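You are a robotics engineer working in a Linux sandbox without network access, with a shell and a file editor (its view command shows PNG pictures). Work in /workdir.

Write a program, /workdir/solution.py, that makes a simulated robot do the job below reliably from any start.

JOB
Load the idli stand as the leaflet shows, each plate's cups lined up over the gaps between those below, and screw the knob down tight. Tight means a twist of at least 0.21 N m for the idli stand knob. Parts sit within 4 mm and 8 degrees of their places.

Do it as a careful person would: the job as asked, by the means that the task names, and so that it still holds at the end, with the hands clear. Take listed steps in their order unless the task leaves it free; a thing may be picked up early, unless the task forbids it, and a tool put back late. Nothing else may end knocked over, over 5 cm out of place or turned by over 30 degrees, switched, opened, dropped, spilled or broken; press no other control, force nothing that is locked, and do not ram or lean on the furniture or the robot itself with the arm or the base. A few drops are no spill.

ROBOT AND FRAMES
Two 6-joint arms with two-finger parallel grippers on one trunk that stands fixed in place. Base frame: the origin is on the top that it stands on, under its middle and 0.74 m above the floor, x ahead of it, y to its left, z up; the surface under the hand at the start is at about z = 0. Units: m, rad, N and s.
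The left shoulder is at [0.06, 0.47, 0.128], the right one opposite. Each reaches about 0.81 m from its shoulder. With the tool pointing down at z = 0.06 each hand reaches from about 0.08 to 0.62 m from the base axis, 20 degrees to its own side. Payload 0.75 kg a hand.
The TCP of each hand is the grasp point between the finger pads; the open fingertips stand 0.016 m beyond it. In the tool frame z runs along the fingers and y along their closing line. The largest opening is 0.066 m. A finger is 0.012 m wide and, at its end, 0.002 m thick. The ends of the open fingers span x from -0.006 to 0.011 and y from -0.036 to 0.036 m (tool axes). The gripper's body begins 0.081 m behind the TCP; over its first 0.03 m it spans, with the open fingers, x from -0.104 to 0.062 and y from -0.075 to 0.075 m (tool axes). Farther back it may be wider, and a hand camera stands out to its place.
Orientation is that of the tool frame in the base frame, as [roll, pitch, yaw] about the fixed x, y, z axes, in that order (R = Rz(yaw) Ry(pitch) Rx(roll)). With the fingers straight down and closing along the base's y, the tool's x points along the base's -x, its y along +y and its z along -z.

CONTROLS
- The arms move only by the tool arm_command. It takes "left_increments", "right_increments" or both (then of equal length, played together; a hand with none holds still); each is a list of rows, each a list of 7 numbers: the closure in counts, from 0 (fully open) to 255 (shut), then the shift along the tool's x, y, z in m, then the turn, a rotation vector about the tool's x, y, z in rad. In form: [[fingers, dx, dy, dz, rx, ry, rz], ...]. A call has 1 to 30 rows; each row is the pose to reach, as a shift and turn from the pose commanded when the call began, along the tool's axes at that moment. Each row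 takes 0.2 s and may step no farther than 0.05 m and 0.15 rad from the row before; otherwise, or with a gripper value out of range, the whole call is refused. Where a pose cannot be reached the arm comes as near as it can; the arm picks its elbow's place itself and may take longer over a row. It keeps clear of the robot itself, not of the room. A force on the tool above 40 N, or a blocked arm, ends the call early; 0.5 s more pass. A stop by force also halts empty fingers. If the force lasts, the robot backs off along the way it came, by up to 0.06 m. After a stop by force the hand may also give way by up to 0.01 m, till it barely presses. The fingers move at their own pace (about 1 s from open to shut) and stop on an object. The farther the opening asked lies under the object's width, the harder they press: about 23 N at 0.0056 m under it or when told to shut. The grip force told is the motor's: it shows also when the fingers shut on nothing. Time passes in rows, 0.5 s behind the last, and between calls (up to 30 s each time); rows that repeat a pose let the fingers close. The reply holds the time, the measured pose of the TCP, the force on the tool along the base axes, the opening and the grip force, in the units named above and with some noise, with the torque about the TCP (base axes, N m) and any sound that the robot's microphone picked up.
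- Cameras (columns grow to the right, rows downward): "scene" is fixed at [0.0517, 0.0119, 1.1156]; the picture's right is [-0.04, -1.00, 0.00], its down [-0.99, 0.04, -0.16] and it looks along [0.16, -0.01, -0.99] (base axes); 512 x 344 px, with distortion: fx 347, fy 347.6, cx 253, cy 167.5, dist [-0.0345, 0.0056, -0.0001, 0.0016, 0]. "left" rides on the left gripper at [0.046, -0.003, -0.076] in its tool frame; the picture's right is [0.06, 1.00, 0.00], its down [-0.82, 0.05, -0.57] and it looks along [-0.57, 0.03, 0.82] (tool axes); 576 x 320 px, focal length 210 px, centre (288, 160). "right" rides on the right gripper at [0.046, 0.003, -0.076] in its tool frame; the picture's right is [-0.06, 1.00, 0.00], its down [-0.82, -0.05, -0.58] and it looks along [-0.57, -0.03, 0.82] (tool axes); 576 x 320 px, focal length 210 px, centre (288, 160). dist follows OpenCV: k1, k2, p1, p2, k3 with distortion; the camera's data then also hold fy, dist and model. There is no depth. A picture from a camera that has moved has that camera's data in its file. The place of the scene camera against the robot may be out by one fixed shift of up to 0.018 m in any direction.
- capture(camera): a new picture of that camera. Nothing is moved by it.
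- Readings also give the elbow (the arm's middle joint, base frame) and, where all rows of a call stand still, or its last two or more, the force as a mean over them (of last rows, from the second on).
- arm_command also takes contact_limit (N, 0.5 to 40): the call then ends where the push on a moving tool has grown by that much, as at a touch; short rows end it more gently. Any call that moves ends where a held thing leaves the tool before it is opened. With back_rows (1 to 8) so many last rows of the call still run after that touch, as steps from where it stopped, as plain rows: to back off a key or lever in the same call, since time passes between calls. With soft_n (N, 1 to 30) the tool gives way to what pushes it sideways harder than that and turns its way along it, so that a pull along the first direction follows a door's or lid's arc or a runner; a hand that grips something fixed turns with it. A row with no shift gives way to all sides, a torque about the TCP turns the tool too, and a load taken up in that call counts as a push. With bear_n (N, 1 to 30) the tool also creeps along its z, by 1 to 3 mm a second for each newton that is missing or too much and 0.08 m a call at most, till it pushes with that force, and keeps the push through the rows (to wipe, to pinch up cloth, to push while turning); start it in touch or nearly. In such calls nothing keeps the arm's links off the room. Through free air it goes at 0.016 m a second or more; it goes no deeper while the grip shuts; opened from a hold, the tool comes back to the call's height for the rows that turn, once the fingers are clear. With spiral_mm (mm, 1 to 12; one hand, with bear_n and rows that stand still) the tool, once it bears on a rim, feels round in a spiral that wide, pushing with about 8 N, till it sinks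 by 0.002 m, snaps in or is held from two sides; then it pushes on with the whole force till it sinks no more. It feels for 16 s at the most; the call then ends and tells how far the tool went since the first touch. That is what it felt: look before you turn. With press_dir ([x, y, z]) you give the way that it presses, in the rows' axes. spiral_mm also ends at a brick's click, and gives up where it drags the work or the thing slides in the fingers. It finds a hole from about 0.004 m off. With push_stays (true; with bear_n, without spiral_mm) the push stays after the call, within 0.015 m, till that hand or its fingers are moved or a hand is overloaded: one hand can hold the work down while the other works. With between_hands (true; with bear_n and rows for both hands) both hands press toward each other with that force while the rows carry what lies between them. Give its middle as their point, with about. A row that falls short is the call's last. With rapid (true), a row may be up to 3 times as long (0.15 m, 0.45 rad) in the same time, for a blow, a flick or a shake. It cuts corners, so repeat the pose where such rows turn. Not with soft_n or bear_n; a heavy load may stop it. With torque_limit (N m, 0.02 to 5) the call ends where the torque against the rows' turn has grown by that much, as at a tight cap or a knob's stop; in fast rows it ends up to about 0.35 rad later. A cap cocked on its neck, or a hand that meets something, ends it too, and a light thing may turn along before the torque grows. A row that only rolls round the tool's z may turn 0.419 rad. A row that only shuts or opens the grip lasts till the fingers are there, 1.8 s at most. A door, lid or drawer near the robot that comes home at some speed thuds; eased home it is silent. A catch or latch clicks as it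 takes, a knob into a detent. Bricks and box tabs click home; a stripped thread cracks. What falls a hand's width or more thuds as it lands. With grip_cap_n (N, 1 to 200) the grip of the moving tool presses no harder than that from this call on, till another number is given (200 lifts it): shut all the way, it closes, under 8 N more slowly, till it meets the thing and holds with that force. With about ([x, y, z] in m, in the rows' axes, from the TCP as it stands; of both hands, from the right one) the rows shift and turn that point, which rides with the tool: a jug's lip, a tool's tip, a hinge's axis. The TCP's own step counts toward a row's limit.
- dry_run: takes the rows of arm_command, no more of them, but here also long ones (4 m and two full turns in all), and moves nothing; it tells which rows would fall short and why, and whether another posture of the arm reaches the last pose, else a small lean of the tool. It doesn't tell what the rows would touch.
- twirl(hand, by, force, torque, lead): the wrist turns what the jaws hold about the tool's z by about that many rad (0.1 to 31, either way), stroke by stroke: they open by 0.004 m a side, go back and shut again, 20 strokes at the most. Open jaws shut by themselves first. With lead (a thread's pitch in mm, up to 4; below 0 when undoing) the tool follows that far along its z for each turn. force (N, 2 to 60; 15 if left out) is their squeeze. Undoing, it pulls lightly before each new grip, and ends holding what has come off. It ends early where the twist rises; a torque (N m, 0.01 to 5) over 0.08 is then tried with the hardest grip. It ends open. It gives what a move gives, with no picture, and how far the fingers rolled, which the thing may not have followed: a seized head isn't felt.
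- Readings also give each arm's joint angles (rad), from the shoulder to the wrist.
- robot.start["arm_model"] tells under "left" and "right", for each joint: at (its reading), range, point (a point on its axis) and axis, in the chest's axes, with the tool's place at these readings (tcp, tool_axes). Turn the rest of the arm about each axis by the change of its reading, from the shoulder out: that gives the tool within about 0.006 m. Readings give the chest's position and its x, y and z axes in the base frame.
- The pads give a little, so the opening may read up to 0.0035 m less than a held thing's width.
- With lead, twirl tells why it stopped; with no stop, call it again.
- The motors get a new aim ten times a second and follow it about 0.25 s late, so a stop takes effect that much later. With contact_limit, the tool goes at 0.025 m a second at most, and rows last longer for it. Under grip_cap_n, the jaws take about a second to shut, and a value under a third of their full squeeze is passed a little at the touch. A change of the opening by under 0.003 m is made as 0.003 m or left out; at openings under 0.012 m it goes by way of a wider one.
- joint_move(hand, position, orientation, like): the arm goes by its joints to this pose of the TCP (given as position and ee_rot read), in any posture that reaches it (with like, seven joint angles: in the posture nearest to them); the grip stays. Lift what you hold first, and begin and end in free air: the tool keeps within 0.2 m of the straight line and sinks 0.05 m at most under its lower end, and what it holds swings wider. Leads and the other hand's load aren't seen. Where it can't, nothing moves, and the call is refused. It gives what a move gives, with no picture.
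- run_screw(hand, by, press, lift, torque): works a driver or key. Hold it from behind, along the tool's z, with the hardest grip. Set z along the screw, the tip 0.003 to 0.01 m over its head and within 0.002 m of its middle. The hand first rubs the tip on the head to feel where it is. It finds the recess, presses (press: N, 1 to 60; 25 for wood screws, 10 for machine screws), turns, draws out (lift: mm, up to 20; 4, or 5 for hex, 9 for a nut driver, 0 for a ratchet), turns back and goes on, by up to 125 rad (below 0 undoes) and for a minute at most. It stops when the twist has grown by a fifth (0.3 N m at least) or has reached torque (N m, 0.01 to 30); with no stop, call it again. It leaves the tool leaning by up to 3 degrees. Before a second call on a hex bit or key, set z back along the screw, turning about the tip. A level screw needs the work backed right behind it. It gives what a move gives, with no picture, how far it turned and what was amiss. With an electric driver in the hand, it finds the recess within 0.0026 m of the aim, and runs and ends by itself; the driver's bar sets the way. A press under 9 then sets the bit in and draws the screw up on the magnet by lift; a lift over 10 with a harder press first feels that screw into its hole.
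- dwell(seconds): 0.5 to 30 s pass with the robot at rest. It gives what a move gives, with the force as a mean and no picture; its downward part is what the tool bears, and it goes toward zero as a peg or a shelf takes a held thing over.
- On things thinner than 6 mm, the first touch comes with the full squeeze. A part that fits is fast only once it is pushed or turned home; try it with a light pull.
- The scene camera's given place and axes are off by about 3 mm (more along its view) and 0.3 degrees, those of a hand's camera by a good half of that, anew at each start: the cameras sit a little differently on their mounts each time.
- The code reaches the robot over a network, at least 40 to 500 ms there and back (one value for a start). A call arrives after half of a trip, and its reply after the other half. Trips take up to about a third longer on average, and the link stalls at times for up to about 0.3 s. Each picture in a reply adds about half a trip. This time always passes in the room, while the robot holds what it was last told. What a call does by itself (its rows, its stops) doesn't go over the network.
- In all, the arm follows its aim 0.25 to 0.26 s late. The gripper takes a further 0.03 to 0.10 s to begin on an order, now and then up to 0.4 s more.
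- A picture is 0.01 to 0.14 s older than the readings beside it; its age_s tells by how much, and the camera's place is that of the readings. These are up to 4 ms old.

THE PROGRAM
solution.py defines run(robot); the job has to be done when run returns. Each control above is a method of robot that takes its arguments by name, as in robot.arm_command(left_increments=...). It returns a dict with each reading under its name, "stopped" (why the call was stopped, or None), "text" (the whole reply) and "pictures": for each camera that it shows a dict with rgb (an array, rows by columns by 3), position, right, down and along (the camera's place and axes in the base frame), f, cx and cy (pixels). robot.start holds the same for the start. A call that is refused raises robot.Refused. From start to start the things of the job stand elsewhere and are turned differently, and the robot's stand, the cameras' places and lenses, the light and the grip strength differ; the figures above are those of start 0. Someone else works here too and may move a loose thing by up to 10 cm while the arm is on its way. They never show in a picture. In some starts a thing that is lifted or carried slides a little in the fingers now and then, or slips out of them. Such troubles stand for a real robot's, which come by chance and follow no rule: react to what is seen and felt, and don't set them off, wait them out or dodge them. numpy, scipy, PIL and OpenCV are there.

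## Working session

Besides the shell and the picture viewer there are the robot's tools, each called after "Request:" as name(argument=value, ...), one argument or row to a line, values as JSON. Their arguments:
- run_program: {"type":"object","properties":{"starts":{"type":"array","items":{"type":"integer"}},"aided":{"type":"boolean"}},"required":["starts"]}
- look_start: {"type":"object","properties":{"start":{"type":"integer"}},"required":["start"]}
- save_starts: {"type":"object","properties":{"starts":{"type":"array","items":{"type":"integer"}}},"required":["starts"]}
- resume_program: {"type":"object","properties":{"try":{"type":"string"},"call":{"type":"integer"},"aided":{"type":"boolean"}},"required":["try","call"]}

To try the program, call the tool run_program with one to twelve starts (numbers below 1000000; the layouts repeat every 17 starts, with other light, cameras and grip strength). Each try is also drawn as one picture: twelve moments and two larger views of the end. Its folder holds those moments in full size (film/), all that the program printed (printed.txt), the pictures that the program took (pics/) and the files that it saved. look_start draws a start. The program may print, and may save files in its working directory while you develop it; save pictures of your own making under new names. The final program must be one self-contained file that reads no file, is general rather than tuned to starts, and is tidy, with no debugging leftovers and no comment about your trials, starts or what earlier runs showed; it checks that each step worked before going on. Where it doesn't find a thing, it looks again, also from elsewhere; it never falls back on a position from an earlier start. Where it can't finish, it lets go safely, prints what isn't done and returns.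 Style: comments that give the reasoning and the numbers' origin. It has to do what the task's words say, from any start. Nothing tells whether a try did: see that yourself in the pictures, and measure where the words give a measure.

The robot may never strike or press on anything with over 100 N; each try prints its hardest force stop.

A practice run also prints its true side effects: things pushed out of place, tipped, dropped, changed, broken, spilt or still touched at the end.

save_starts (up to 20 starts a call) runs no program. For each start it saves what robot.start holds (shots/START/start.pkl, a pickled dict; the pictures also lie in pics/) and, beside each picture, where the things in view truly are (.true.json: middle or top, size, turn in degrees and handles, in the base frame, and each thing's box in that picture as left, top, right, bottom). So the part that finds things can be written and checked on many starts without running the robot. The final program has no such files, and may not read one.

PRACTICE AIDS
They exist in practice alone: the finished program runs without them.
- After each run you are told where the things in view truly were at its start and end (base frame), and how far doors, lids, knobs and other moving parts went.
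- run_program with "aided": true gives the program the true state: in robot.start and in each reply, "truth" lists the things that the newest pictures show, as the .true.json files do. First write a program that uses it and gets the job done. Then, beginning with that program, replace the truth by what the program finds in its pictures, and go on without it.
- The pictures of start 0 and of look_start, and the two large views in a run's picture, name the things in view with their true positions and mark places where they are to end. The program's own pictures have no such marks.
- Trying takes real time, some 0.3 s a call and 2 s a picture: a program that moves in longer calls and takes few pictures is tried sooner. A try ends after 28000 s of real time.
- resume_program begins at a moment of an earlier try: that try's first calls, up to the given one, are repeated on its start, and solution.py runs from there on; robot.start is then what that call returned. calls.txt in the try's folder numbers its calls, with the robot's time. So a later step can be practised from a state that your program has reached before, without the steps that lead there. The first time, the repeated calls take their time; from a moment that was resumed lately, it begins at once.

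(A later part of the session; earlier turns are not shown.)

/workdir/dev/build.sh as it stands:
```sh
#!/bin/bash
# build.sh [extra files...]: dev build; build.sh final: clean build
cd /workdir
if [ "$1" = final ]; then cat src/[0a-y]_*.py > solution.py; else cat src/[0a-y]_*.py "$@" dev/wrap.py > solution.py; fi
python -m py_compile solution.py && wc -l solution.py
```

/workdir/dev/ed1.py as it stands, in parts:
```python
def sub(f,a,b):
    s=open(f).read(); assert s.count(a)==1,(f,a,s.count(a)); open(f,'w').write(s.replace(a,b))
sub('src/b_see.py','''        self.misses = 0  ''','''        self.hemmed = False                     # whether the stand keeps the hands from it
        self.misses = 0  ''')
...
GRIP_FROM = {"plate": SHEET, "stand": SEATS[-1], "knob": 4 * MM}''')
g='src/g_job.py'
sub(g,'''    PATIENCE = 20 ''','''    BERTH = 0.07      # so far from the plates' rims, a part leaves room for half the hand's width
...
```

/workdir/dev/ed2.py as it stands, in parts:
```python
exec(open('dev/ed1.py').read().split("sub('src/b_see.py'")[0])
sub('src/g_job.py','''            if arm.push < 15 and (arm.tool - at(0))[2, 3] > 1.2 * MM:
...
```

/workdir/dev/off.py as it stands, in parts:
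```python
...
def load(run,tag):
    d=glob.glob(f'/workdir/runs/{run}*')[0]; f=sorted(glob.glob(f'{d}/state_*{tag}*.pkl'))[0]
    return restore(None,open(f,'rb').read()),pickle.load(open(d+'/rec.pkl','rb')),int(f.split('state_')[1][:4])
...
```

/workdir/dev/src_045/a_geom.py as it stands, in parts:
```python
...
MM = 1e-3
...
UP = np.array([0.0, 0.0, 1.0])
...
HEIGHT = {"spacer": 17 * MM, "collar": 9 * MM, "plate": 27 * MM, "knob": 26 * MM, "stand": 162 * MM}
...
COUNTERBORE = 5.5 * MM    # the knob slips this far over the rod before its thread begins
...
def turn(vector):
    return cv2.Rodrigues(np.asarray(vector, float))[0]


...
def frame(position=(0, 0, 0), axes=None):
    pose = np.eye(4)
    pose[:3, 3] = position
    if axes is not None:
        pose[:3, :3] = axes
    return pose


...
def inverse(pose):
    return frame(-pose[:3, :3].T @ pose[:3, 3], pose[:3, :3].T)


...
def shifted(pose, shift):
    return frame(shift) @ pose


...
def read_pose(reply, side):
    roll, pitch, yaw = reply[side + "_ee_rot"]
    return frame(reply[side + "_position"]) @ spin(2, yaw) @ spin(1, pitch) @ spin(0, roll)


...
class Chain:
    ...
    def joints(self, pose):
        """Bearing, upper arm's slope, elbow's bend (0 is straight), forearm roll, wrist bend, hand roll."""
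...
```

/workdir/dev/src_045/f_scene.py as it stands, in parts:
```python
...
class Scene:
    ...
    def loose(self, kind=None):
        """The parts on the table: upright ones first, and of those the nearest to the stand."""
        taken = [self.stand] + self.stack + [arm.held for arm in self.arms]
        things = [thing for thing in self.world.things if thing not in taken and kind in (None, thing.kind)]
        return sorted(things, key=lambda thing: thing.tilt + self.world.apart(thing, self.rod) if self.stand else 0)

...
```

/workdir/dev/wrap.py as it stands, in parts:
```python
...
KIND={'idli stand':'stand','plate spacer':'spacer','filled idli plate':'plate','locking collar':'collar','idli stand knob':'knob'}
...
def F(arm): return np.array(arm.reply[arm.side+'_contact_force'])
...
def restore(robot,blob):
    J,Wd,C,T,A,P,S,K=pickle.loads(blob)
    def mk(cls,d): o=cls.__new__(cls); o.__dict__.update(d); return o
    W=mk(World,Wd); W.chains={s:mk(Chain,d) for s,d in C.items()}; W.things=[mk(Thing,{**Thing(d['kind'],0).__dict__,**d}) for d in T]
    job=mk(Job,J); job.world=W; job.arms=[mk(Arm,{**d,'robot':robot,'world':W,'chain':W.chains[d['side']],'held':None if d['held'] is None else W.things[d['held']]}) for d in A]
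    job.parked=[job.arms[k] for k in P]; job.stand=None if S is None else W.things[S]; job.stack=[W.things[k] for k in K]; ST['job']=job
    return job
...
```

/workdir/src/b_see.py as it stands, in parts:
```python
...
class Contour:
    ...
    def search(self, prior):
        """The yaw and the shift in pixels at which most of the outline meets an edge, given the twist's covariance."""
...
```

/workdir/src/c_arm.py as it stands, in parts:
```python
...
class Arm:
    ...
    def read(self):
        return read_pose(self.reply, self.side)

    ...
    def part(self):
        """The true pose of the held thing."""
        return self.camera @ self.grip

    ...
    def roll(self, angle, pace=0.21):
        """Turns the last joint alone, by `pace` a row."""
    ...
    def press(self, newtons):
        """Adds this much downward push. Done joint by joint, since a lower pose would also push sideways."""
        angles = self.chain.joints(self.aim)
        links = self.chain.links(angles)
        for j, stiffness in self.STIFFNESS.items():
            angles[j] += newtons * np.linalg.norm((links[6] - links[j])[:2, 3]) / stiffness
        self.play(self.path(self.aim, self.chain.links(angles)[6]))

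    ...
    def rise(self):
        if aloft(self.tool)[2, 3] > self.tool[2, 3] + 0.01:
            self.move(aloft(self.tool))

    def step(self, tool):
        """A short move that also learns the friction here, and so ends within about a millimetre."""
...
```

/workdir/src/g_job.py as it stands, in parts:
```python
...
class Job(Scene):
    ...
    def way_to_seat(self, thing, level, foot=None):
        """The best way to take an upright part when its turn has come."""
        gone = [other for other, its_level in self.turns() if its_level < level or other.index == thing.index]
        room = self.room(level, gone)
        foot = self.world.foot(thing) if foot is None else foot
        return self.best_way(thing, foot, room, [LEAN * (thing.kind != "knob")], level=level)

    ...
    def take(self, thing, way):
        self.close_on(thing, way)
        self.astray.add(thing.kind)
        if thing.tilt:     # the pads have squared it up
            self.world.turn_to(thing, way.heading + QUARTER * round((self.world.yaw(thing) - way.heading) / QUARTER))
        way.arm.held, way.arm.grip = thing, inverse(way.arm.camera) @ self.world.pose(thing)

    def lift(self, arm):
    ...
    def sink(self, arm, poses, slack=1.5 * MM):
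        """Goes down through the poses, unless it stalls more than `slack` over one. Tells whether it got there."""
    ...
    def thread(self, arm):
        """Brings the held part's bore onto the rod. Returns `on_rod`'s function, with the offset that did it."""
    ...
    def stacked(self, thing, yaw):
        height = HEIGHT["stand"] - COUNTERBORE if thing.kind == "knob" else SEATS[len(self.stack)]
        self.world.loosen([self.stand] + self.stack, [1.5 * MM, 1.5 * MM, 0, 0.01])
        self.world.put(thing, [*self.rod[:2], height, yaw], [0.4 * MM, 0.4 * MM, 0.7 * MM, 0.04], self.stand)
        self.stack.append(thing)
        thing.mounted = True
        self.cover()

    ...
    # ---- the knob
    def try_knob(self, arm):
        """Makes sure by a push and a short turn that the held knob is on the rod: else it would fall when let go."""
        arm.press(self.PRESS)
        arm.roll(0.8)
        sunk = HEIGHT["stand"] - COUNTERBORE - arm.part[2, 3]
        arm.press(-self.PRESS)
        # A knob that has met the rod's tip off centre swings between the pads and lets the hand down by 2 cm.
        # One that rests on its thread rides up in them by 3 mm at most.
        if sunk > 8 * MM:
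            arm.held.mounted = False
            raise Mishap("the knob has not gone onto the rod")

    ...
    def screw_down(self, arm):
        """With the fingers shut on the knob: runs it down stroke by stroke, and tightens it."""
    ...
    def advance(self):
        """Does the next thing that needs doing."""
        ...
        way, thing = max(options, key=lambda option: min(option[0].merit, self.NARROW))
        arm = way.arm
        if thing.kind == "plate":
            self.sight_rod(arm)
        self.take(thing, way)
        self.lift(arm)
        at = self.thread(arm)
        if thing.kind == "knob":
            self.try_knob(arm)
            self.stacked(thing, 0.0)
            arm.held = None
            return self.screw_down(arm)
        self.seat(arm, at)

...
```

```bash
cd /workdir && cat > dev/kn.py <<'EOF'
import sys,glob,re,numpy as np
for f in sorted(sum([glob.glob(f'/workdir/runs/{p}*/trace.txt') for p in sys.argv[1:]],[])):
    L=open(f).read().split('\n'); i=[k for k,l in enumerate(L) if 'THREAD 9' in l]
    if not i: continue
    L=L[i[-1]:]; j=[k for k,l in enumerate(L) if 'STROKE' in l]
    if not j: continue
    L=L[:j[0]+1]; st=[l for l in L if ' step ' in l][-1]; g=[l for l in L if ' grip ' in l][-1]; mv=[l for l in L if ' move ' in l][-1]
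    m=re.search(r'z (-?[\d.]+) miss \[(.*?)\].*F \[(.*?)\].*\] z(\S+)',st); inz=float(re.search(r'in tool \[(.*?)\]',g)[1].split()[2])
    est=float(m[1])+float(m[2].split()[2])-inz; F=[float(x) for x in m[3].split()]
    ro=[re.search(r'\] \[(.*?)\] T.*kn (\S+)',l) for l in L if ' roll ' in l]; ro=[r for r in ro if r]
    print(f.split('/')[-2][:3],f.split('start')[-1][:3],'el',re.search(r'q \[(.*?)\]',mv)[1].split()[2][:4],'est %.1f true %.0f'%(est,float(m[4])*1e3),'Fz %.0f'%F[2],'| rolls',' '.join('%.0f/%.0fN'%(float(r[2])*1e3,float(r[1].split()[2])) for r in ro[:1]+ro[-1:]))
EOF
python dev/kn.py 033 034 035 049 05
```

```text
033 85/ el 0.75 est 156.8 true 157 Fz 6 | rolls 156/11N 156/7N
033 86/ el 0.65 est 158.2 true 158 Fz 6 | rolls 156/8N 156/-5N
033 87/ el 0.63 est 155.6 true 156 Fz 11 | rolls 156/22N 156/23N
033 88/ el 1.01 est 158.9 true 159 Fz 4 | rolls 156/0N 156/-3N
033 89/ el 0.67 est 156.9 true 159 Fz 7 | rolls 158/8N 156/-2N
033 90/ el 0.97 est 158.7 true 160 Fz 6 | rolls 158/2N 157/-4N
033 91/ el 0.62 est 156.7 true 156 Fz 8 | rolls 156/2N 155/10N
033 92/ el 0.64 est 158.2 true 161 Fz 6 | rolls 156/5N 156/-3N
033 93/ el 0.66 est 158.4 true 161 Fz 6 | rolls 160/1N 161/-2N
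033 94/ el 0.47 est 158.9 true 160 Fz 13 | rolls 156/10N 155/21N
033 95/ el 0.68 est 155.4 true 156 Fz 6 | rolls 156/-2N 156/-2N
033 96/ el 0.8 est 154.7 true 156 Fz 8 | rolls 156/14N 156/18N
034 100 el 0.69 est 156.6 true 156 Fz 12 | rolls 156/16N 156/17N
034 101 el 0.75 est 156.2 true 156 Fz 8 | rolls 156/21N 156/17N
034 103 el 0.64 est 157.8 true 158 Fz 7 | rolls 156/3N 156/5N
034 104 el 0.55 est 155.3 true 156 Fz -2 | rolls 156/23N 156/18N
034 105 el 1. est 156.7 true 156 Fz 8 | rolls 156/12N 156/11N
034 106 el 0.69 est 154.6 true 156 Fz 5 | rolls 156/18N 155/4N
034 107 el 0.94 est 157.0 true 156 Fz 9 | rolls 156/15N 156/11N
034 109 el 0.59 est 157.2 true 157 Fz 7 | rolls 
034 110 el 0.6 est 156.2 true 156 Fz 14 | rolls 156/16N 156/13N
034 97/ el 0.68 est 157.7 true 157 Fz 6 | rolls 157/1N 156/0N
034 98/ el 0.6 est 157.8 true 158 Fz 4 | rolls 157/-6N 156/3N
034 99/ el 0.55 est 156.8 true 156 Fz 7 | rolls 156/-7N 156/2N
035 111 el 0.55 est 156.4 true 156 Fz 7 | rolls 156/10N 156/21N
035 112 el 0.59 est 159.0 true 158 Fz 6 | rolls 156/-2N 156/-1N
035 113 el 0.86 est 156.1 true 156 Fz -2 | rolls 156/-9N 156/-2N
035 114 el 0.68 est 157.1 true 157 Fz 1 | rolls 156/20N 156/12N
035 115 el 0.66 est 156.6 true 156 Fz 4 | rolls 156/-4N 156/-2N
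035 116 el 0.54 est 156.6 true 156 Fz 9 | rolls 156/22N 155/12N
035 117 el 0.52 est 158.7 true 159 Fz 5 | rolls 157/-7N 157/-7N
035 118 el 0.61 est 158.2 true 158 Fz -7 | rolls 158/5N 158/4N
035 119 el 0.7 est 156.4 true 156 Fz 13 | rolls 156/24N 156/14N
035 120 el 0.62 est 156.6 true 156 Fz 1 | rolls 156/11N 156/22N
035 121 el 0.64 est 157.1 true 156 Fz 18 | rolls 156/16N 156/14N
035 122 el 1. est 156.2 true 156 Fz 9 | rolls 156/20N 156/19N
049 236 el 0.59 est 157.7 true 157 Fz 6 | rolls 158/-1N 159/5N
049 238 el 0.77 est 156.2 true 156 Fz 12 | rolls 156/20N 156/20N
050 238 el 0.77 est 156.4 true 156 Fz 8 | rolls 156/14N 156/20N
051 238 el 0.75 est 156.5 true 156 Fz 2 | rolls 156/20N 156/12N
052 240 el 0.55 est 157.9 true 160 Fz 8 | rolls 161/1N 162/-5N
052 241 el 0.66 est 159.0 true 159 Fz 5 | rolls 156/3N 156/3N
052 242 el 0.64 est 155.7 true 156 Fz -6 | rolls 156/8N 156/9N
052 243 el 1.11 est 156.5 true 156 Fz 7 | rolls 156/17N 156/8N
052 244 el 0.66 est 156.9 true 156 Fz 4 | rolls 156/-1N 156/10N
052 245 el 0.65 est 157.3 true 157 Fz 5 | rolls 156/5N 156/6N
052 246 el 0.64 est 156.3 true 156 Fz 17 | rolls 156/10N 156/20N
052 247 el 0.62 est 156.6 true 156 Fz 16 | rolls 156/18N 156/10N
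```

```bash
cd /workdir && cat > dev/t18.py <<'EOF'
exec(open('/workdir/dev/off.py').read())
for run,lo,hi in (('052_start240',762,776),):
    job,R,n=load(run,'screw'); arm=[a for a in job.arms if a.side=='right'][0]; ch=arm.chain; s='right'
    aim=arm.aim; aims={n:aim}
    def last(kw):
        r=kw[s+'_increments'][-1]; return frame(r[1:4],turn(np.array(r[4:7])))
    for k in range(n,lo-1,-1):
        aims[k-1]=aims[k]@inverse(last(R[k][1])) if s+'_increments' in R[k][1] else aims[k]
    for k in range(n+1,hi+1):
        aims[k]=aims[k-1]@last(R[k][1]) if s+'_increments' in R[k][1] else aims[k-1]
    q0=ch.joints(read_pose(R[lo][2],s))
    for k in range(lo,hi+1):
        if R[k][0]!='arm_command': continue
        rd=read_pose(R[k][2],s); q=ch.joints(rd)
        print(k,'q-q0',((q-q0)*1e3).round(0)[:5],'lead',((ch.joints(aims[k])-q)*1e3).round(0)[:5],'read',(rd[:3,3]*1e3).round(1))
EOF
python dev/t18.py; grep -h "MISHAP" runs/033_start93/trace.txt | head -3
```

```text
762 q-q0 [0. 0. 0. 0. 0.] lead [ -3. -56.  12.   3. -10.] read [321.4 -29.3 192.1]
763 q-q0 [ -0. -14.  27.   2. -23.] lead [ -2. -51.   5.   1.  -2.] read [320.8 -29.6 191. ]
765 q-q0 [ -0. -14.  28.   2. -23.] lead [ -2. -52.  11.  -0.  -6.] read [320.8 -29.8 191.2]
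766 q-q0 [ -2. -17.  44.   3. -35.] lead [ -1. -52.   9.  -1.  -5.] read [321.1 -30.5 187.7]
767 q-q0 [ -2. -21.  60.   3. -46.] lead [  3. -50.   3.  -1.  -1.] read [320.8 -30.9 185.2]
768 q-q0 [ -2. -27.  74.   4. -62.] lead [  4. -44.  -4.  -2.   7.] read [320.8 -30.6 183.8]
769 q-q0 [ -2. -27.  74.   3. -59.] lead [  4. -22.   2.  -1.   4.] read [320.6 -31.1 183.8]
770 q-q0 [  3. -27.  74.  -1. -62.] lead [ -0. -22.   3.   3.   7.] read [319.7 -29.8 184. ]
771 q-q0 [  3. -28.  71.  -2. -54.] lead [ -0. -44.  -1.   4.  -0.] read [319.3 -30.9 184.8]
772 q-q0 [  2. -29.  74.   2. -55.] lead [  0. -20.   2.   0.   0.] read [318.6 -31.1 184.9]
773 q-q0 [  2. -30.  76.  -1. -56.] lead [ -0. -19.   0.   3.   1.] read [318.9 -31.4 184.9]
774 q-q0 [  3. -30.  76.   3. -55.] lead [ -0. -19.   0.  -1.   0.] read [318.  -31.1 184.9]
775 q-q0 [  3. -30.  75.  -0. -53.] lead [ -1. -19.   2.   2.  -2.] read [318.3 -31.4 184.9]
776 q-q0 [  3. -30.  75.  -0. -56.] lead [ -1. -41.  -5.   2.   2.] read [318.5 -31.  185. ]
[627 987] MISHAP the knob is not where it was seen
[719 1214] MISHAP no knob was found
[777 1370] MISHAP no knob was found
```

```bash
cd /workdir && cat > dev/ed3.py <<'EOF'
exec(open('dev/ed1.py').read().split("sub('src/b_see.py'")[0])
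g='src/g_job.py'
sub(g,'''    def try_knob(self, arm):
        """Makes sure by a push and a short turn that the held knob is on the rod: else it would fall when let go."""
        arm.press(self.PRESS)
        arm.roll(0.8)
        sunk = HEIGHT["stand"] - COUNTERBORE - arm.part[2, 3]
''','''    def try_knob(self, arm, at):
        """Makes sure by a push and a short turn that the held knob is on the rod: else it would fall when let go."""
        bottom = HEIGHT["stand"] - COUNTERBORE
        # One camera tells a held part's height only to 3 mm, so the hand goes on by that much unless it is stopped.
        self.sink(arm, [at(bottom - 3 * MM)])
        arm.press(self.PRESS)
        arm.roll(0.8)
        sunk = bottom - arm.part[2, 3]
''')
sub(g,'''            self.try_knob(arm)''','''            self.try_knob(arm, at)''')
sub(g,'''        if sunk > 8 * MM:''','''        if sunk > 10 * MM:''')
EOF
python dev/ed3.py; ls runs/052_start240/*.pkl runs/052_start241/*.pkl runs/033_start93/*adv*.pkl | head -12; cat > dev/x12.py <<'EOF'
def pick_state(robot,pat):
    import glob
    for f in sorted(glob.glob(pat)):
        try: job=restore(robot,open(f,'rb').read())
        except Exception: continue
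        if any(np.allclose(a.reply['left_position']+a.reply['right_position'],robot.start['left_position']+robot.start['right_position'],atol=3e-4) and abs(a.reply['time']-robot.start['time'])<1 for a in job.arms): return job
def run(robot):
    job=pick_state(robot,'/workdir/runs/0[35]*/state_*advance.pkl')
    for k,v in dict(barred=[],astray=set(),bearing=False).items(): job.__dict__.setdefault(k,v)
    knob=job.loose('knob')[0]; way=job.way_to_seat(knob,9); arm=way.arm
    job.take(knob,way); job.lift(arm); out=[]
    for k in range(8):
        try:
            at=job.thread(arm); job.try_knob(arm,at); res='ok'
        except Mishap as m: res=str(m)
        T={KIND.get(t['name']):t for t in ST['truth']}; t=T['knob']
        out.append(f"{res} est{arm.part[2,3]*1e3:.1f} z{t['foot_top_z'][0]} t{t['tilt']} st{T['stand']['centre'][:2]}t{T['stand']['tilt']}"); L('RESULT',k,out[-1])
        if res!='ok': break
        if k==7: job.stacked(knob,0.); arm.held=None; job.screw_down(arm); break
        arm.roll(-1.6); arm.held.mounted=False; arm.step(shifted(arm.tool,UP*.012)); arm.rise()
    print('\n'.join(out))
EOF
dev/build.sh dev/x12.py
```

```text
runs/033_start93/state_0581_advance.pkl
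runs/033_start93/state_0630_advance.pkl
runs/033_start93/state_0663_advance.pkl
runs/033_start93/state_0719_advance.pkl
runs/033_start93/state_0721_advance.pkl
runs/033_start93/state_0777_advance.pkl
runs/033_start93/state_0779_advance.pkl
runs/033_start93/state_0835_advance.pkl
runs/033_start93/state_0837_advance.pkl
runs/033_start93/state_0893_advance.pkl
runs/033_start93/state_0895_advance.pkl
runs/033_start93/state_0951_advance.pkl
1943 solution.py
```

```bash
cd /workdir && ls runs/052_start240/*.pkl | head -8 | tr '\n' ' '; grep "TAKE 9" runs/052_start240/trace.txt runs/033_start93/trace.txt | cut -c1-120; ls runs/052_start246/*adv*.pkl runs/035_start112/*adv*.pkl runs/035_start117/*adv*.pkl
```

```text
runs/052_start240/rec.pkl runs/052_start240/state_0443_recover.pkl runs/052_start240/state_0445_advance.pkl runs/052_start240/state_0731_advance.pkl runs/052_start240/state_0771_screw.pkl runs/052_start240/state_0782_recover.pkl runs/052_start240/state_0785_advance.pkl runs/052_start240/state_0817_advance.pkl runs/052_start240/trace.txt:[731 1132] TAKE 9 right knob [120.54  30.81   0.03] heading 150 lean 0 merit 0.64
runs/033_start93/trace.txt:[581 923] TAKE 9 right knob [151.48  -2.19   0.05] heading 75 lean 0 merit 0.74
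runs/035_start112/state_0484_advance.pkl
runs/035_start112/state_0612_advance.pkl
runs/035_start117/state_0524_advance.pkl
runs/035_start117/state_0650_advance.pkl
runs/052_start246/state_0402_advance.pkl
runs/052_start246/state_0582_advance.pkl
```

Request:
resume_program(
  try="033_start93",
  call=581,
  aided=true,
)

```text
start 93: the program ran to its end; ended at 1482 s after 398 calls; force stops 0; side effects: none; picture: runs/053_start93/film.png
truly, at the start (base frame, m): idli stand middle [0.335, -0.05, 0.081], turned -91.0 degrees; plate spacer middle [0.197, -0.165, 0.009], turned -97.0 degrees; filled idli plate middle [0.39, 0.15, 0.014], turned -80.0 degrees; plate spacer middle [0.455, -0.032, 0.009], turned -20.0 degrees; filled idli plate middle [0.396, -0.237, 0.014], turned -98.0 degrees; plate spacer middle [0.246, -0.143, 0.009], turned -159.0 degrees; filled idli plate middle [0.189, 0.305, 0.014], turned -87.0 degrees; plate spacer middle [0.212, -0.264, 0.009], turned -17.0 degrees; filled idli plate middle [0.267, -0.425, 0.014], turned -87.0 degrees; locking collar middle [0.11, -0.048, 0.005], turned -137.0 degrees; idli stand knob middle [0.22, -0.022, 0.013], turned -28.0 degrees; idli stand leaflet middle [0.609, -0.06, 0.133], turned -90.0 degrees
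truly, at the end (base frame, m): idli stand middle [0.33, -0.054, 0.081], turned -93.0 degrees; filled idli plate middle [0.33, -0.054, 0.062], turned -138.0 degrees; filled idli plate middle [0.33, -0.055, 0.03], turned 178.0 degrees; filled idli plate middle [0.33, -0.053, 0.126], turned 42.0 degrees; filled idli plate middle [0.33, -0.054, 0.094], turned 178.0 degrees; locking collar middle [0.33, -0.054, 0.144], turned 160.0 degrees; idli stand knob middle [0.33, -0.054, 0.162], turned -69.0 degrees; idli stand leaflet middle [0.609, -0.06, 0.133], turned -90.0 degrees
ok est155.1 z0.156 t0 st[0.334, -0.05]t0
ok est154.5 z0.156 t0 st[0.334, -0.05]t0
ok est154.4 z0.156 t0 st[0.334, -0.051]t0
ok est154.6 z0.156 t0 st[0.333, -0.051]t0
ok est154.4 z0.156 t0 st[0.333, -0.051]t0
ok est154.4 z0.156 t0 st[0.333, -0.051]t0
ok est154.3 z0.156 t0 st[0.333, -0.051]t0
ok est154.4 z0.156 t0 st[0.333, -0.051]t0
calls 398 t 1481.5 level 10 tight True
```

Request:
resume_program(
  try="052_start240",
  call=731,
  aided=true,
)

```text
start 240: the program ran to its end; ended at 1408 s after 201 calls; force stops 0; side effects: id knob is still touched; picture: runs/054_start240/film.png
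truly, at the start (base frame, m): idli stand middle [0.31, -0.01, 0.081], turned -90.0 degrees; plate spacer middle [0.199, 0.023, 0.009], turned 95.0 degrees; filled idli plate middle [0.381, 0.185, 0.014], turned -105.0 degrees; plate spacer middle [0.265, -0.096, 0.009], turned 121.0 degrees; filled idli plate middle [0.37, -0.219, 0.014], turned -99.0 degrees; plate spacer middle [0.113, 0.024, 0.009], turned 18.0 degrees; filled idli plate middle [0.267, 0.433, 0.014], turned 161.0 degrees; plate spacer middle [0.208, -0.189, 0.009], turned 169.0 degrees; filled idli plate middle [0.292, -0.442, 0.014], turned 8.0 degrees; locking collar middle [0.221, 0.086, 0.005], turned 85.0 degrees; idli stand knob middle [0.174, -0.052, 0.013], turned -86.0 degrees; idli stand leaflet middle [0.609, -0.01, 0.133], turned -90.0 degrees
truly, at the end (base frame, m): idli stand middle [0.322, -0.035, 0.081], turned -92.0 degrees; filled idli plate middle [0.322, -0.036, 0.031], turned -1.0 degrees; filled idli plate middle [0.323, -0.035, 0.063], turned -135.0 degrees; filled idli plate middle [0.322, -0.035, 0.095], turned 1.0 degrees; filled idli plate middle [0.323, -0.035, 0.126], turned 136.0 degrees; locking collar middle [0.323, -0.035, 0.144], turned 53.0 degrees; idli stand knob middle [0.269, -0.128, 0.214], turned 173.0 degrees; idli stand leaflet middle [0.609, -0.01, 0.133], turned -90.0 degrees
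ok est153.4 z0.156 t0 st[0.324, -0.032]t0
ok est154.2 z0.156 t0 st[0.324, -0.033]t0
ok est154.7 z0.156 t0 st[0.323, -0.033]t0
ok est154.8 z0.156 t0 st[0.322, -0.035]t0
ok est151.8 z0.156 t0 st[0.323, -0.034]t0
ok est155.2 z0.156 t0 st[0.322, -0.036]t0
ok est152.1 z0.156 t0 st[0.322, -0.035]t0
the knob is no longer in the fingers est196.9 z0.201 t0 st[0.322, -0.035]t0
calls 201 t 1408.2 level 9 tight False
```

Request:
resume_program(
  try="035_start117",
  call=650,
  aided=true,
)

```text
start 117: the program ran to its end; ended at 1503 s after 416 calls; force stops 0; side effects: none; picture: runs/055_start117/film.png
truly, at the start (base frame, m): idli stand middle [0.312, -0.001, 0.081], turned -95.0 degrees; plate spacer middle [0.21, -0.113, 0.009], turned -107.0 degrees; filled idli plate middle [0.405, 0.192, 0.014], turned -88.0 degrees; plate spacer middle [0.075, -0.107, 0.009], turned -106.0 degrees; filled idli plate middle [0.398, -0.222, 0.014], turned -92.0 degrees; plate spacer middle [0.274, 0.097, 0.009], turned -67.0 degrees; filled idli plate middle [0.23, 0.3, 0.014], turned -38.0 degrees; plate spacer middle [0.227, -0.297, 0.009], turned 179.0 degrees; filled idli plate middle [0.257, -0.45, 0.014], turned 104.0 degrees; locking collar middle [0.463, 0.055, 0.005], turned 8.0 degrees; idli stand knob middle [0.206, 0.036, 0.013], turned -111.0 degrees; idli stand leaflet middle [0.612, 0.009, 0.133], turned -90.0 degrees
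truly, at the end (base frame, m): idli stand middle [0.287, -0.015, 0.081], turned -99.0 degrees; filled idli plate middle [0.286, -0.015, 0.062], turned -49.0 degrees; filled idli plate middle [0.288, -0.016, 0.03], turned 176.0 degrees; filled idli plate middle [0.286, -0.015, 0.094], turned -95.0 degrees; filled idli plate middle [0.287, -0.015, 0.126], turned 39.0 degrees; locking collar middle [0.287, -0.015, 0.144], turned 16.0 degrees; idli stand knob middle [0.287, -0.015, 0.162], turned 122.0 degrees; idli stand leaflet middle [0.612, 0.009, 0.133], turned -90.0 degrees
ok est155.7 z0.156 t0 st[0.297, -0.017]t0
ok est154.9 z0.156 t0 st[0.297, -0.017]t0
ok est154.8 z0.156 t0 st[0.297, -0.017]t0
ok est155.1 z0.156 t0 st[0.297, -0.017]t0
ok est154.9 z0.156 t0 st[0.297, -0.017]t0
ok est155.1 z0.156 t0 st[0.298, -0.016]t0
ok est155.4 z0.156 t0 st[0.298, -0.016]t0
ok est155.3 z0.156 t0 st[0.298, -0.016]t0
calls 416 t 1502.8 level 10 tight True
```

```bash
cd /workdir && grep " grip \|RESULT\|MISHAP" runs/054_start240/trace.txt | sed -e 's/  */ /g' -e 's/ d \[.*support/ s/' -e 's/axis.*\] w/w/' | cut -c1-120 | awk '/RESULT/||/MISHAP/{print p; print} {p=$0}' | head -20; tail -4 runs/054_start240/trace.txt | cut -c1-200; grep " step \| roll " runs/054_start240/trace.txt | tail -7 | sed -e 's/  */ /g' -e 's/pl 0\.0[0-9]* y[-0-9]* | //g' | cut -c1-170
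```

```text
[28 1180] grip knob s 0.97 n 34 in tool [-1.22 0.49 21.64] w 29.1 tilt 0.1 <knob [0.324, -0.033] z0.168 y173.0 t1>
[36 1190] RESULT 0 ok est153.4 z0.156 t0 st[0.324, -0.032]t0
[48 1207] grip knob s 0.97 n 34 in tool [-0.97 0.49 21.15] w 29.1 tilt 0.2 <knob [0.324, -0.032] z0.167 y173.0 t1>
[57 1218] RESULT 1 ok est154.2 z0.156 t0 st[0.324, -0.033]t0
[69 1234] grip knob s 0.97 n 34 in tool [-0.82 0.43 20.67] w 29.1 tilt 0.1 <knob [0.324, -0.032] z0.167 y173.0 t0>
[80 1249] RESULT 2 ok est154.7 z0.156 t0 st[0.323, -0.033]t0
[92 1265] grip knob s 1.00 n 33 in tool [-0.85 0.45 17.38] w 28.8 tilt 0.5 <knob [0.324, -0.032] z0.165 y172.0 t2>
[105 1282] RESULT 3 ok est154.8 z0.156 t0 st[0.322, -0.035]t0
[117 1298] grip knob s 1.00 n 33 in tool [-0.65 0.47 16.91] w 28.8 tilt 0.2 <knob [0.323, -0.033] z0.167 y172.0 t0>
[130 1314] RESULT 4 ok est151.8 z0.156 t0 st[0.323, -0.034]t0
[153 1343] grip knob s 1.00 n 29 in tool [ 0.62 0.58 12.83] w 27.2 tilt 0.4 <knob [0.322, -0.034] z0.164 y172.0 t0>
[164 1357] RESULT 5 ok est155.2 z0.156 t0 st[0.322, -0.036]t0
[187 1386] grip knob s 1.00 n 29 in tool [ 0.45 0.54 11.92] w 27.2 tilt 0.2 <knob [0.323, -0.034] z0.164 y173.0 t0>
[197 1399] RESULT 6 ok est152.1 z0.156 t0 st[0.322, -0.035]t0
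[197 1399] RESULT 6 ok est152.1 z0.156 t0 st[0.322, -0.035]t0
[201 1408] MISHAP the knob is no longer in the fingers
[201 1408] MISHAP the knob is no longer in the fingers
[201 1408] RESULT 7 the knob is no longer in the fingers est196.9 z0.201 t0 st[0.322, -0.035]t0
[201 1408]  move r [ 267.31 -131.12  210.  ] miss [ 0.76  1.57 -1.15] q [1.02 0.33 1.27 0.03 1.52 0.05] <knob [0.269, -0.128] z0.201 y173.0 t0>
[201 1408] MISHAP the knob is no longer in the fingers
[201 1408] RESULT 7 the knob is no longer in the fingers est196.9 z0.201 t0 st[0.322, -0.035]t0
[201 1408] END real 234 cpu 5
[191 1391] step r z 169.4 miss [-0.37 0.05 -0.72] [0. 0.16 0.03] F [14.5 23.7 6.4] w 27.2 <knob [0.322, -0.035] z0.157 y173.0 t0>
[192 1393] step r z 165.4 miss [-0.66 -0.25 2.46] [ 0.22 0.07 -0.07] F [12.8 20.3 7.8] w 27.2 <knob [0.322, -0.036] z0.156 y173.0 t0>
[193 1394] step r z 165.4 miss [-0.66 -0.24 2.25] [ 0.41 -0.06 -0.05] F [ 1.6 2. 13. ] w 27.2 <knob [0.322, -0.036] z0.156 y173.0 t0>
[194 1395] step r z 165.4 miss [0.23 0.55 2.45] [ 0.28 -0.03 0.16] F [-11.9 -20.2 0.7] w 27.2 <knob [0.322, -0.035] z0.156 y173.0 t0>
[196 1398] roll 0.80 None [323.1 -38. 164. ] [ 2.2 -0.3 20.4] T 0.1 w 0.0262 q5 0.838 aim 0.851 st [0.322, -0.035] y-92 | pl 0.113 y136 | co 0.14 y53 | kn 0.156 y128
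[198 1402] roll -1.60 None [320.7 -35.6 164.2] [ -9.6 -13.4 2.5] T -0.09 w 0.0262 q5 -0.742 aim -0.749 st [0.322, -0.035] y-92 | pl 0.113 y136 | co 0.14 y53 | kn 0.156 y-
[199 1403] step r z 176.2 miss [-0.34 0.39 -5.05] [-0.49 0.39 0.29] F [-13.1 -21.5 -8.4] w 26.2 <knob [0.322, -0.034] z0.163 y-141.0 t1>
```

```bash
cd /workdir && dev/build.sh final && cp solution.py dev/final_056.py && cp -r src dev/src_056 && md5sum solution.py && awk 'length>120{print FILENAME": "FNR}' solution.py; grep -n "truth\|pickle\|open(" solution.py; diff dev/final_045.py solution.py | grep "^>"
```

```text
1794 solution.py
b6c29438d1ffb7583d73902e9bd88485  solution.py
>         self.hemmed = False                     # whether the stand keeps the hands from it
>     def push(self):
>         """The upward force on the tool, with the joints' friction in it."""
>         return self.reply[self.side + "_contact_force"][2]
> 
>     @property
> # The fingers take a plate's hub, the rod above the collar's seat, and the knob well above the collar that it will meet.
> GRIP_FROM = {"plate": SHEET, "stand": SEATS[-1], "knob": 4 * MM}
>     BERTH = 0.07      # so far from the plates' rims, a part leaves room for half the hand's width
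>         """Where the stand had best be to reach the knob and all parts: within 36 mm of its place, if that will do."""
>             cost += 5 * thing.hemmed * np.maximum(self.BERTH + RADIUS["plate"] + RADIUS[thing.kind] - apart, 0)
>         shown = self.marker if thing is self.stand else thing
>         self.confirm(arm, shown)
>         self.confirm(arm, shown)
>         for _ in range(3):
>             # On the way down friction reads as up to 10 N. Well over that, it is the table.
>             if arm.push > 15 or arm.settle(at(0), tries=1)[1] < 1.2 * MM:
>                 break
>     def note_hemmed(self, thing):
>         """Asks for the stand to be drawn away from a part, if it is near. Tells whether that is yet to be tried."""
>         if thing.hemmed or self.world.apart(thing, self.rod) > self.BERTH + RADIUS["plate"] + RADIUS[thing.kind]:
>             return False
>         thing.hemmed = True
>         return True
> 
>         """For a part that no hand gets at: moves a neighbour or the stand away, or else comes closer than usual."""
>         if not self.note_hemmed(thing) and not self.move_aside(thing, level, 0, margin=0.0):
>         if not views and self.note_hemmed(thing):
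>             return
>     def try_knob(self, arm, at):
>         bottom = HEIGHT["stand"] - COUNTERBORE
>         # One camera tells a held part's height only to 3 mm, so the hand goes on by that much unless it is stopped.
>         self.sink(arm, [at(bottom - 3 * MM)])
>         sunk = bottom - arm.part[2, 3]
>         if sunk > 10 * MM:
>         if self.knob_reach(self.rod) > self.KNOB_REACH + 0.012 or any(thing.hemmed for thing in self.loose()):
>             self.try_knob(arm, at)
```

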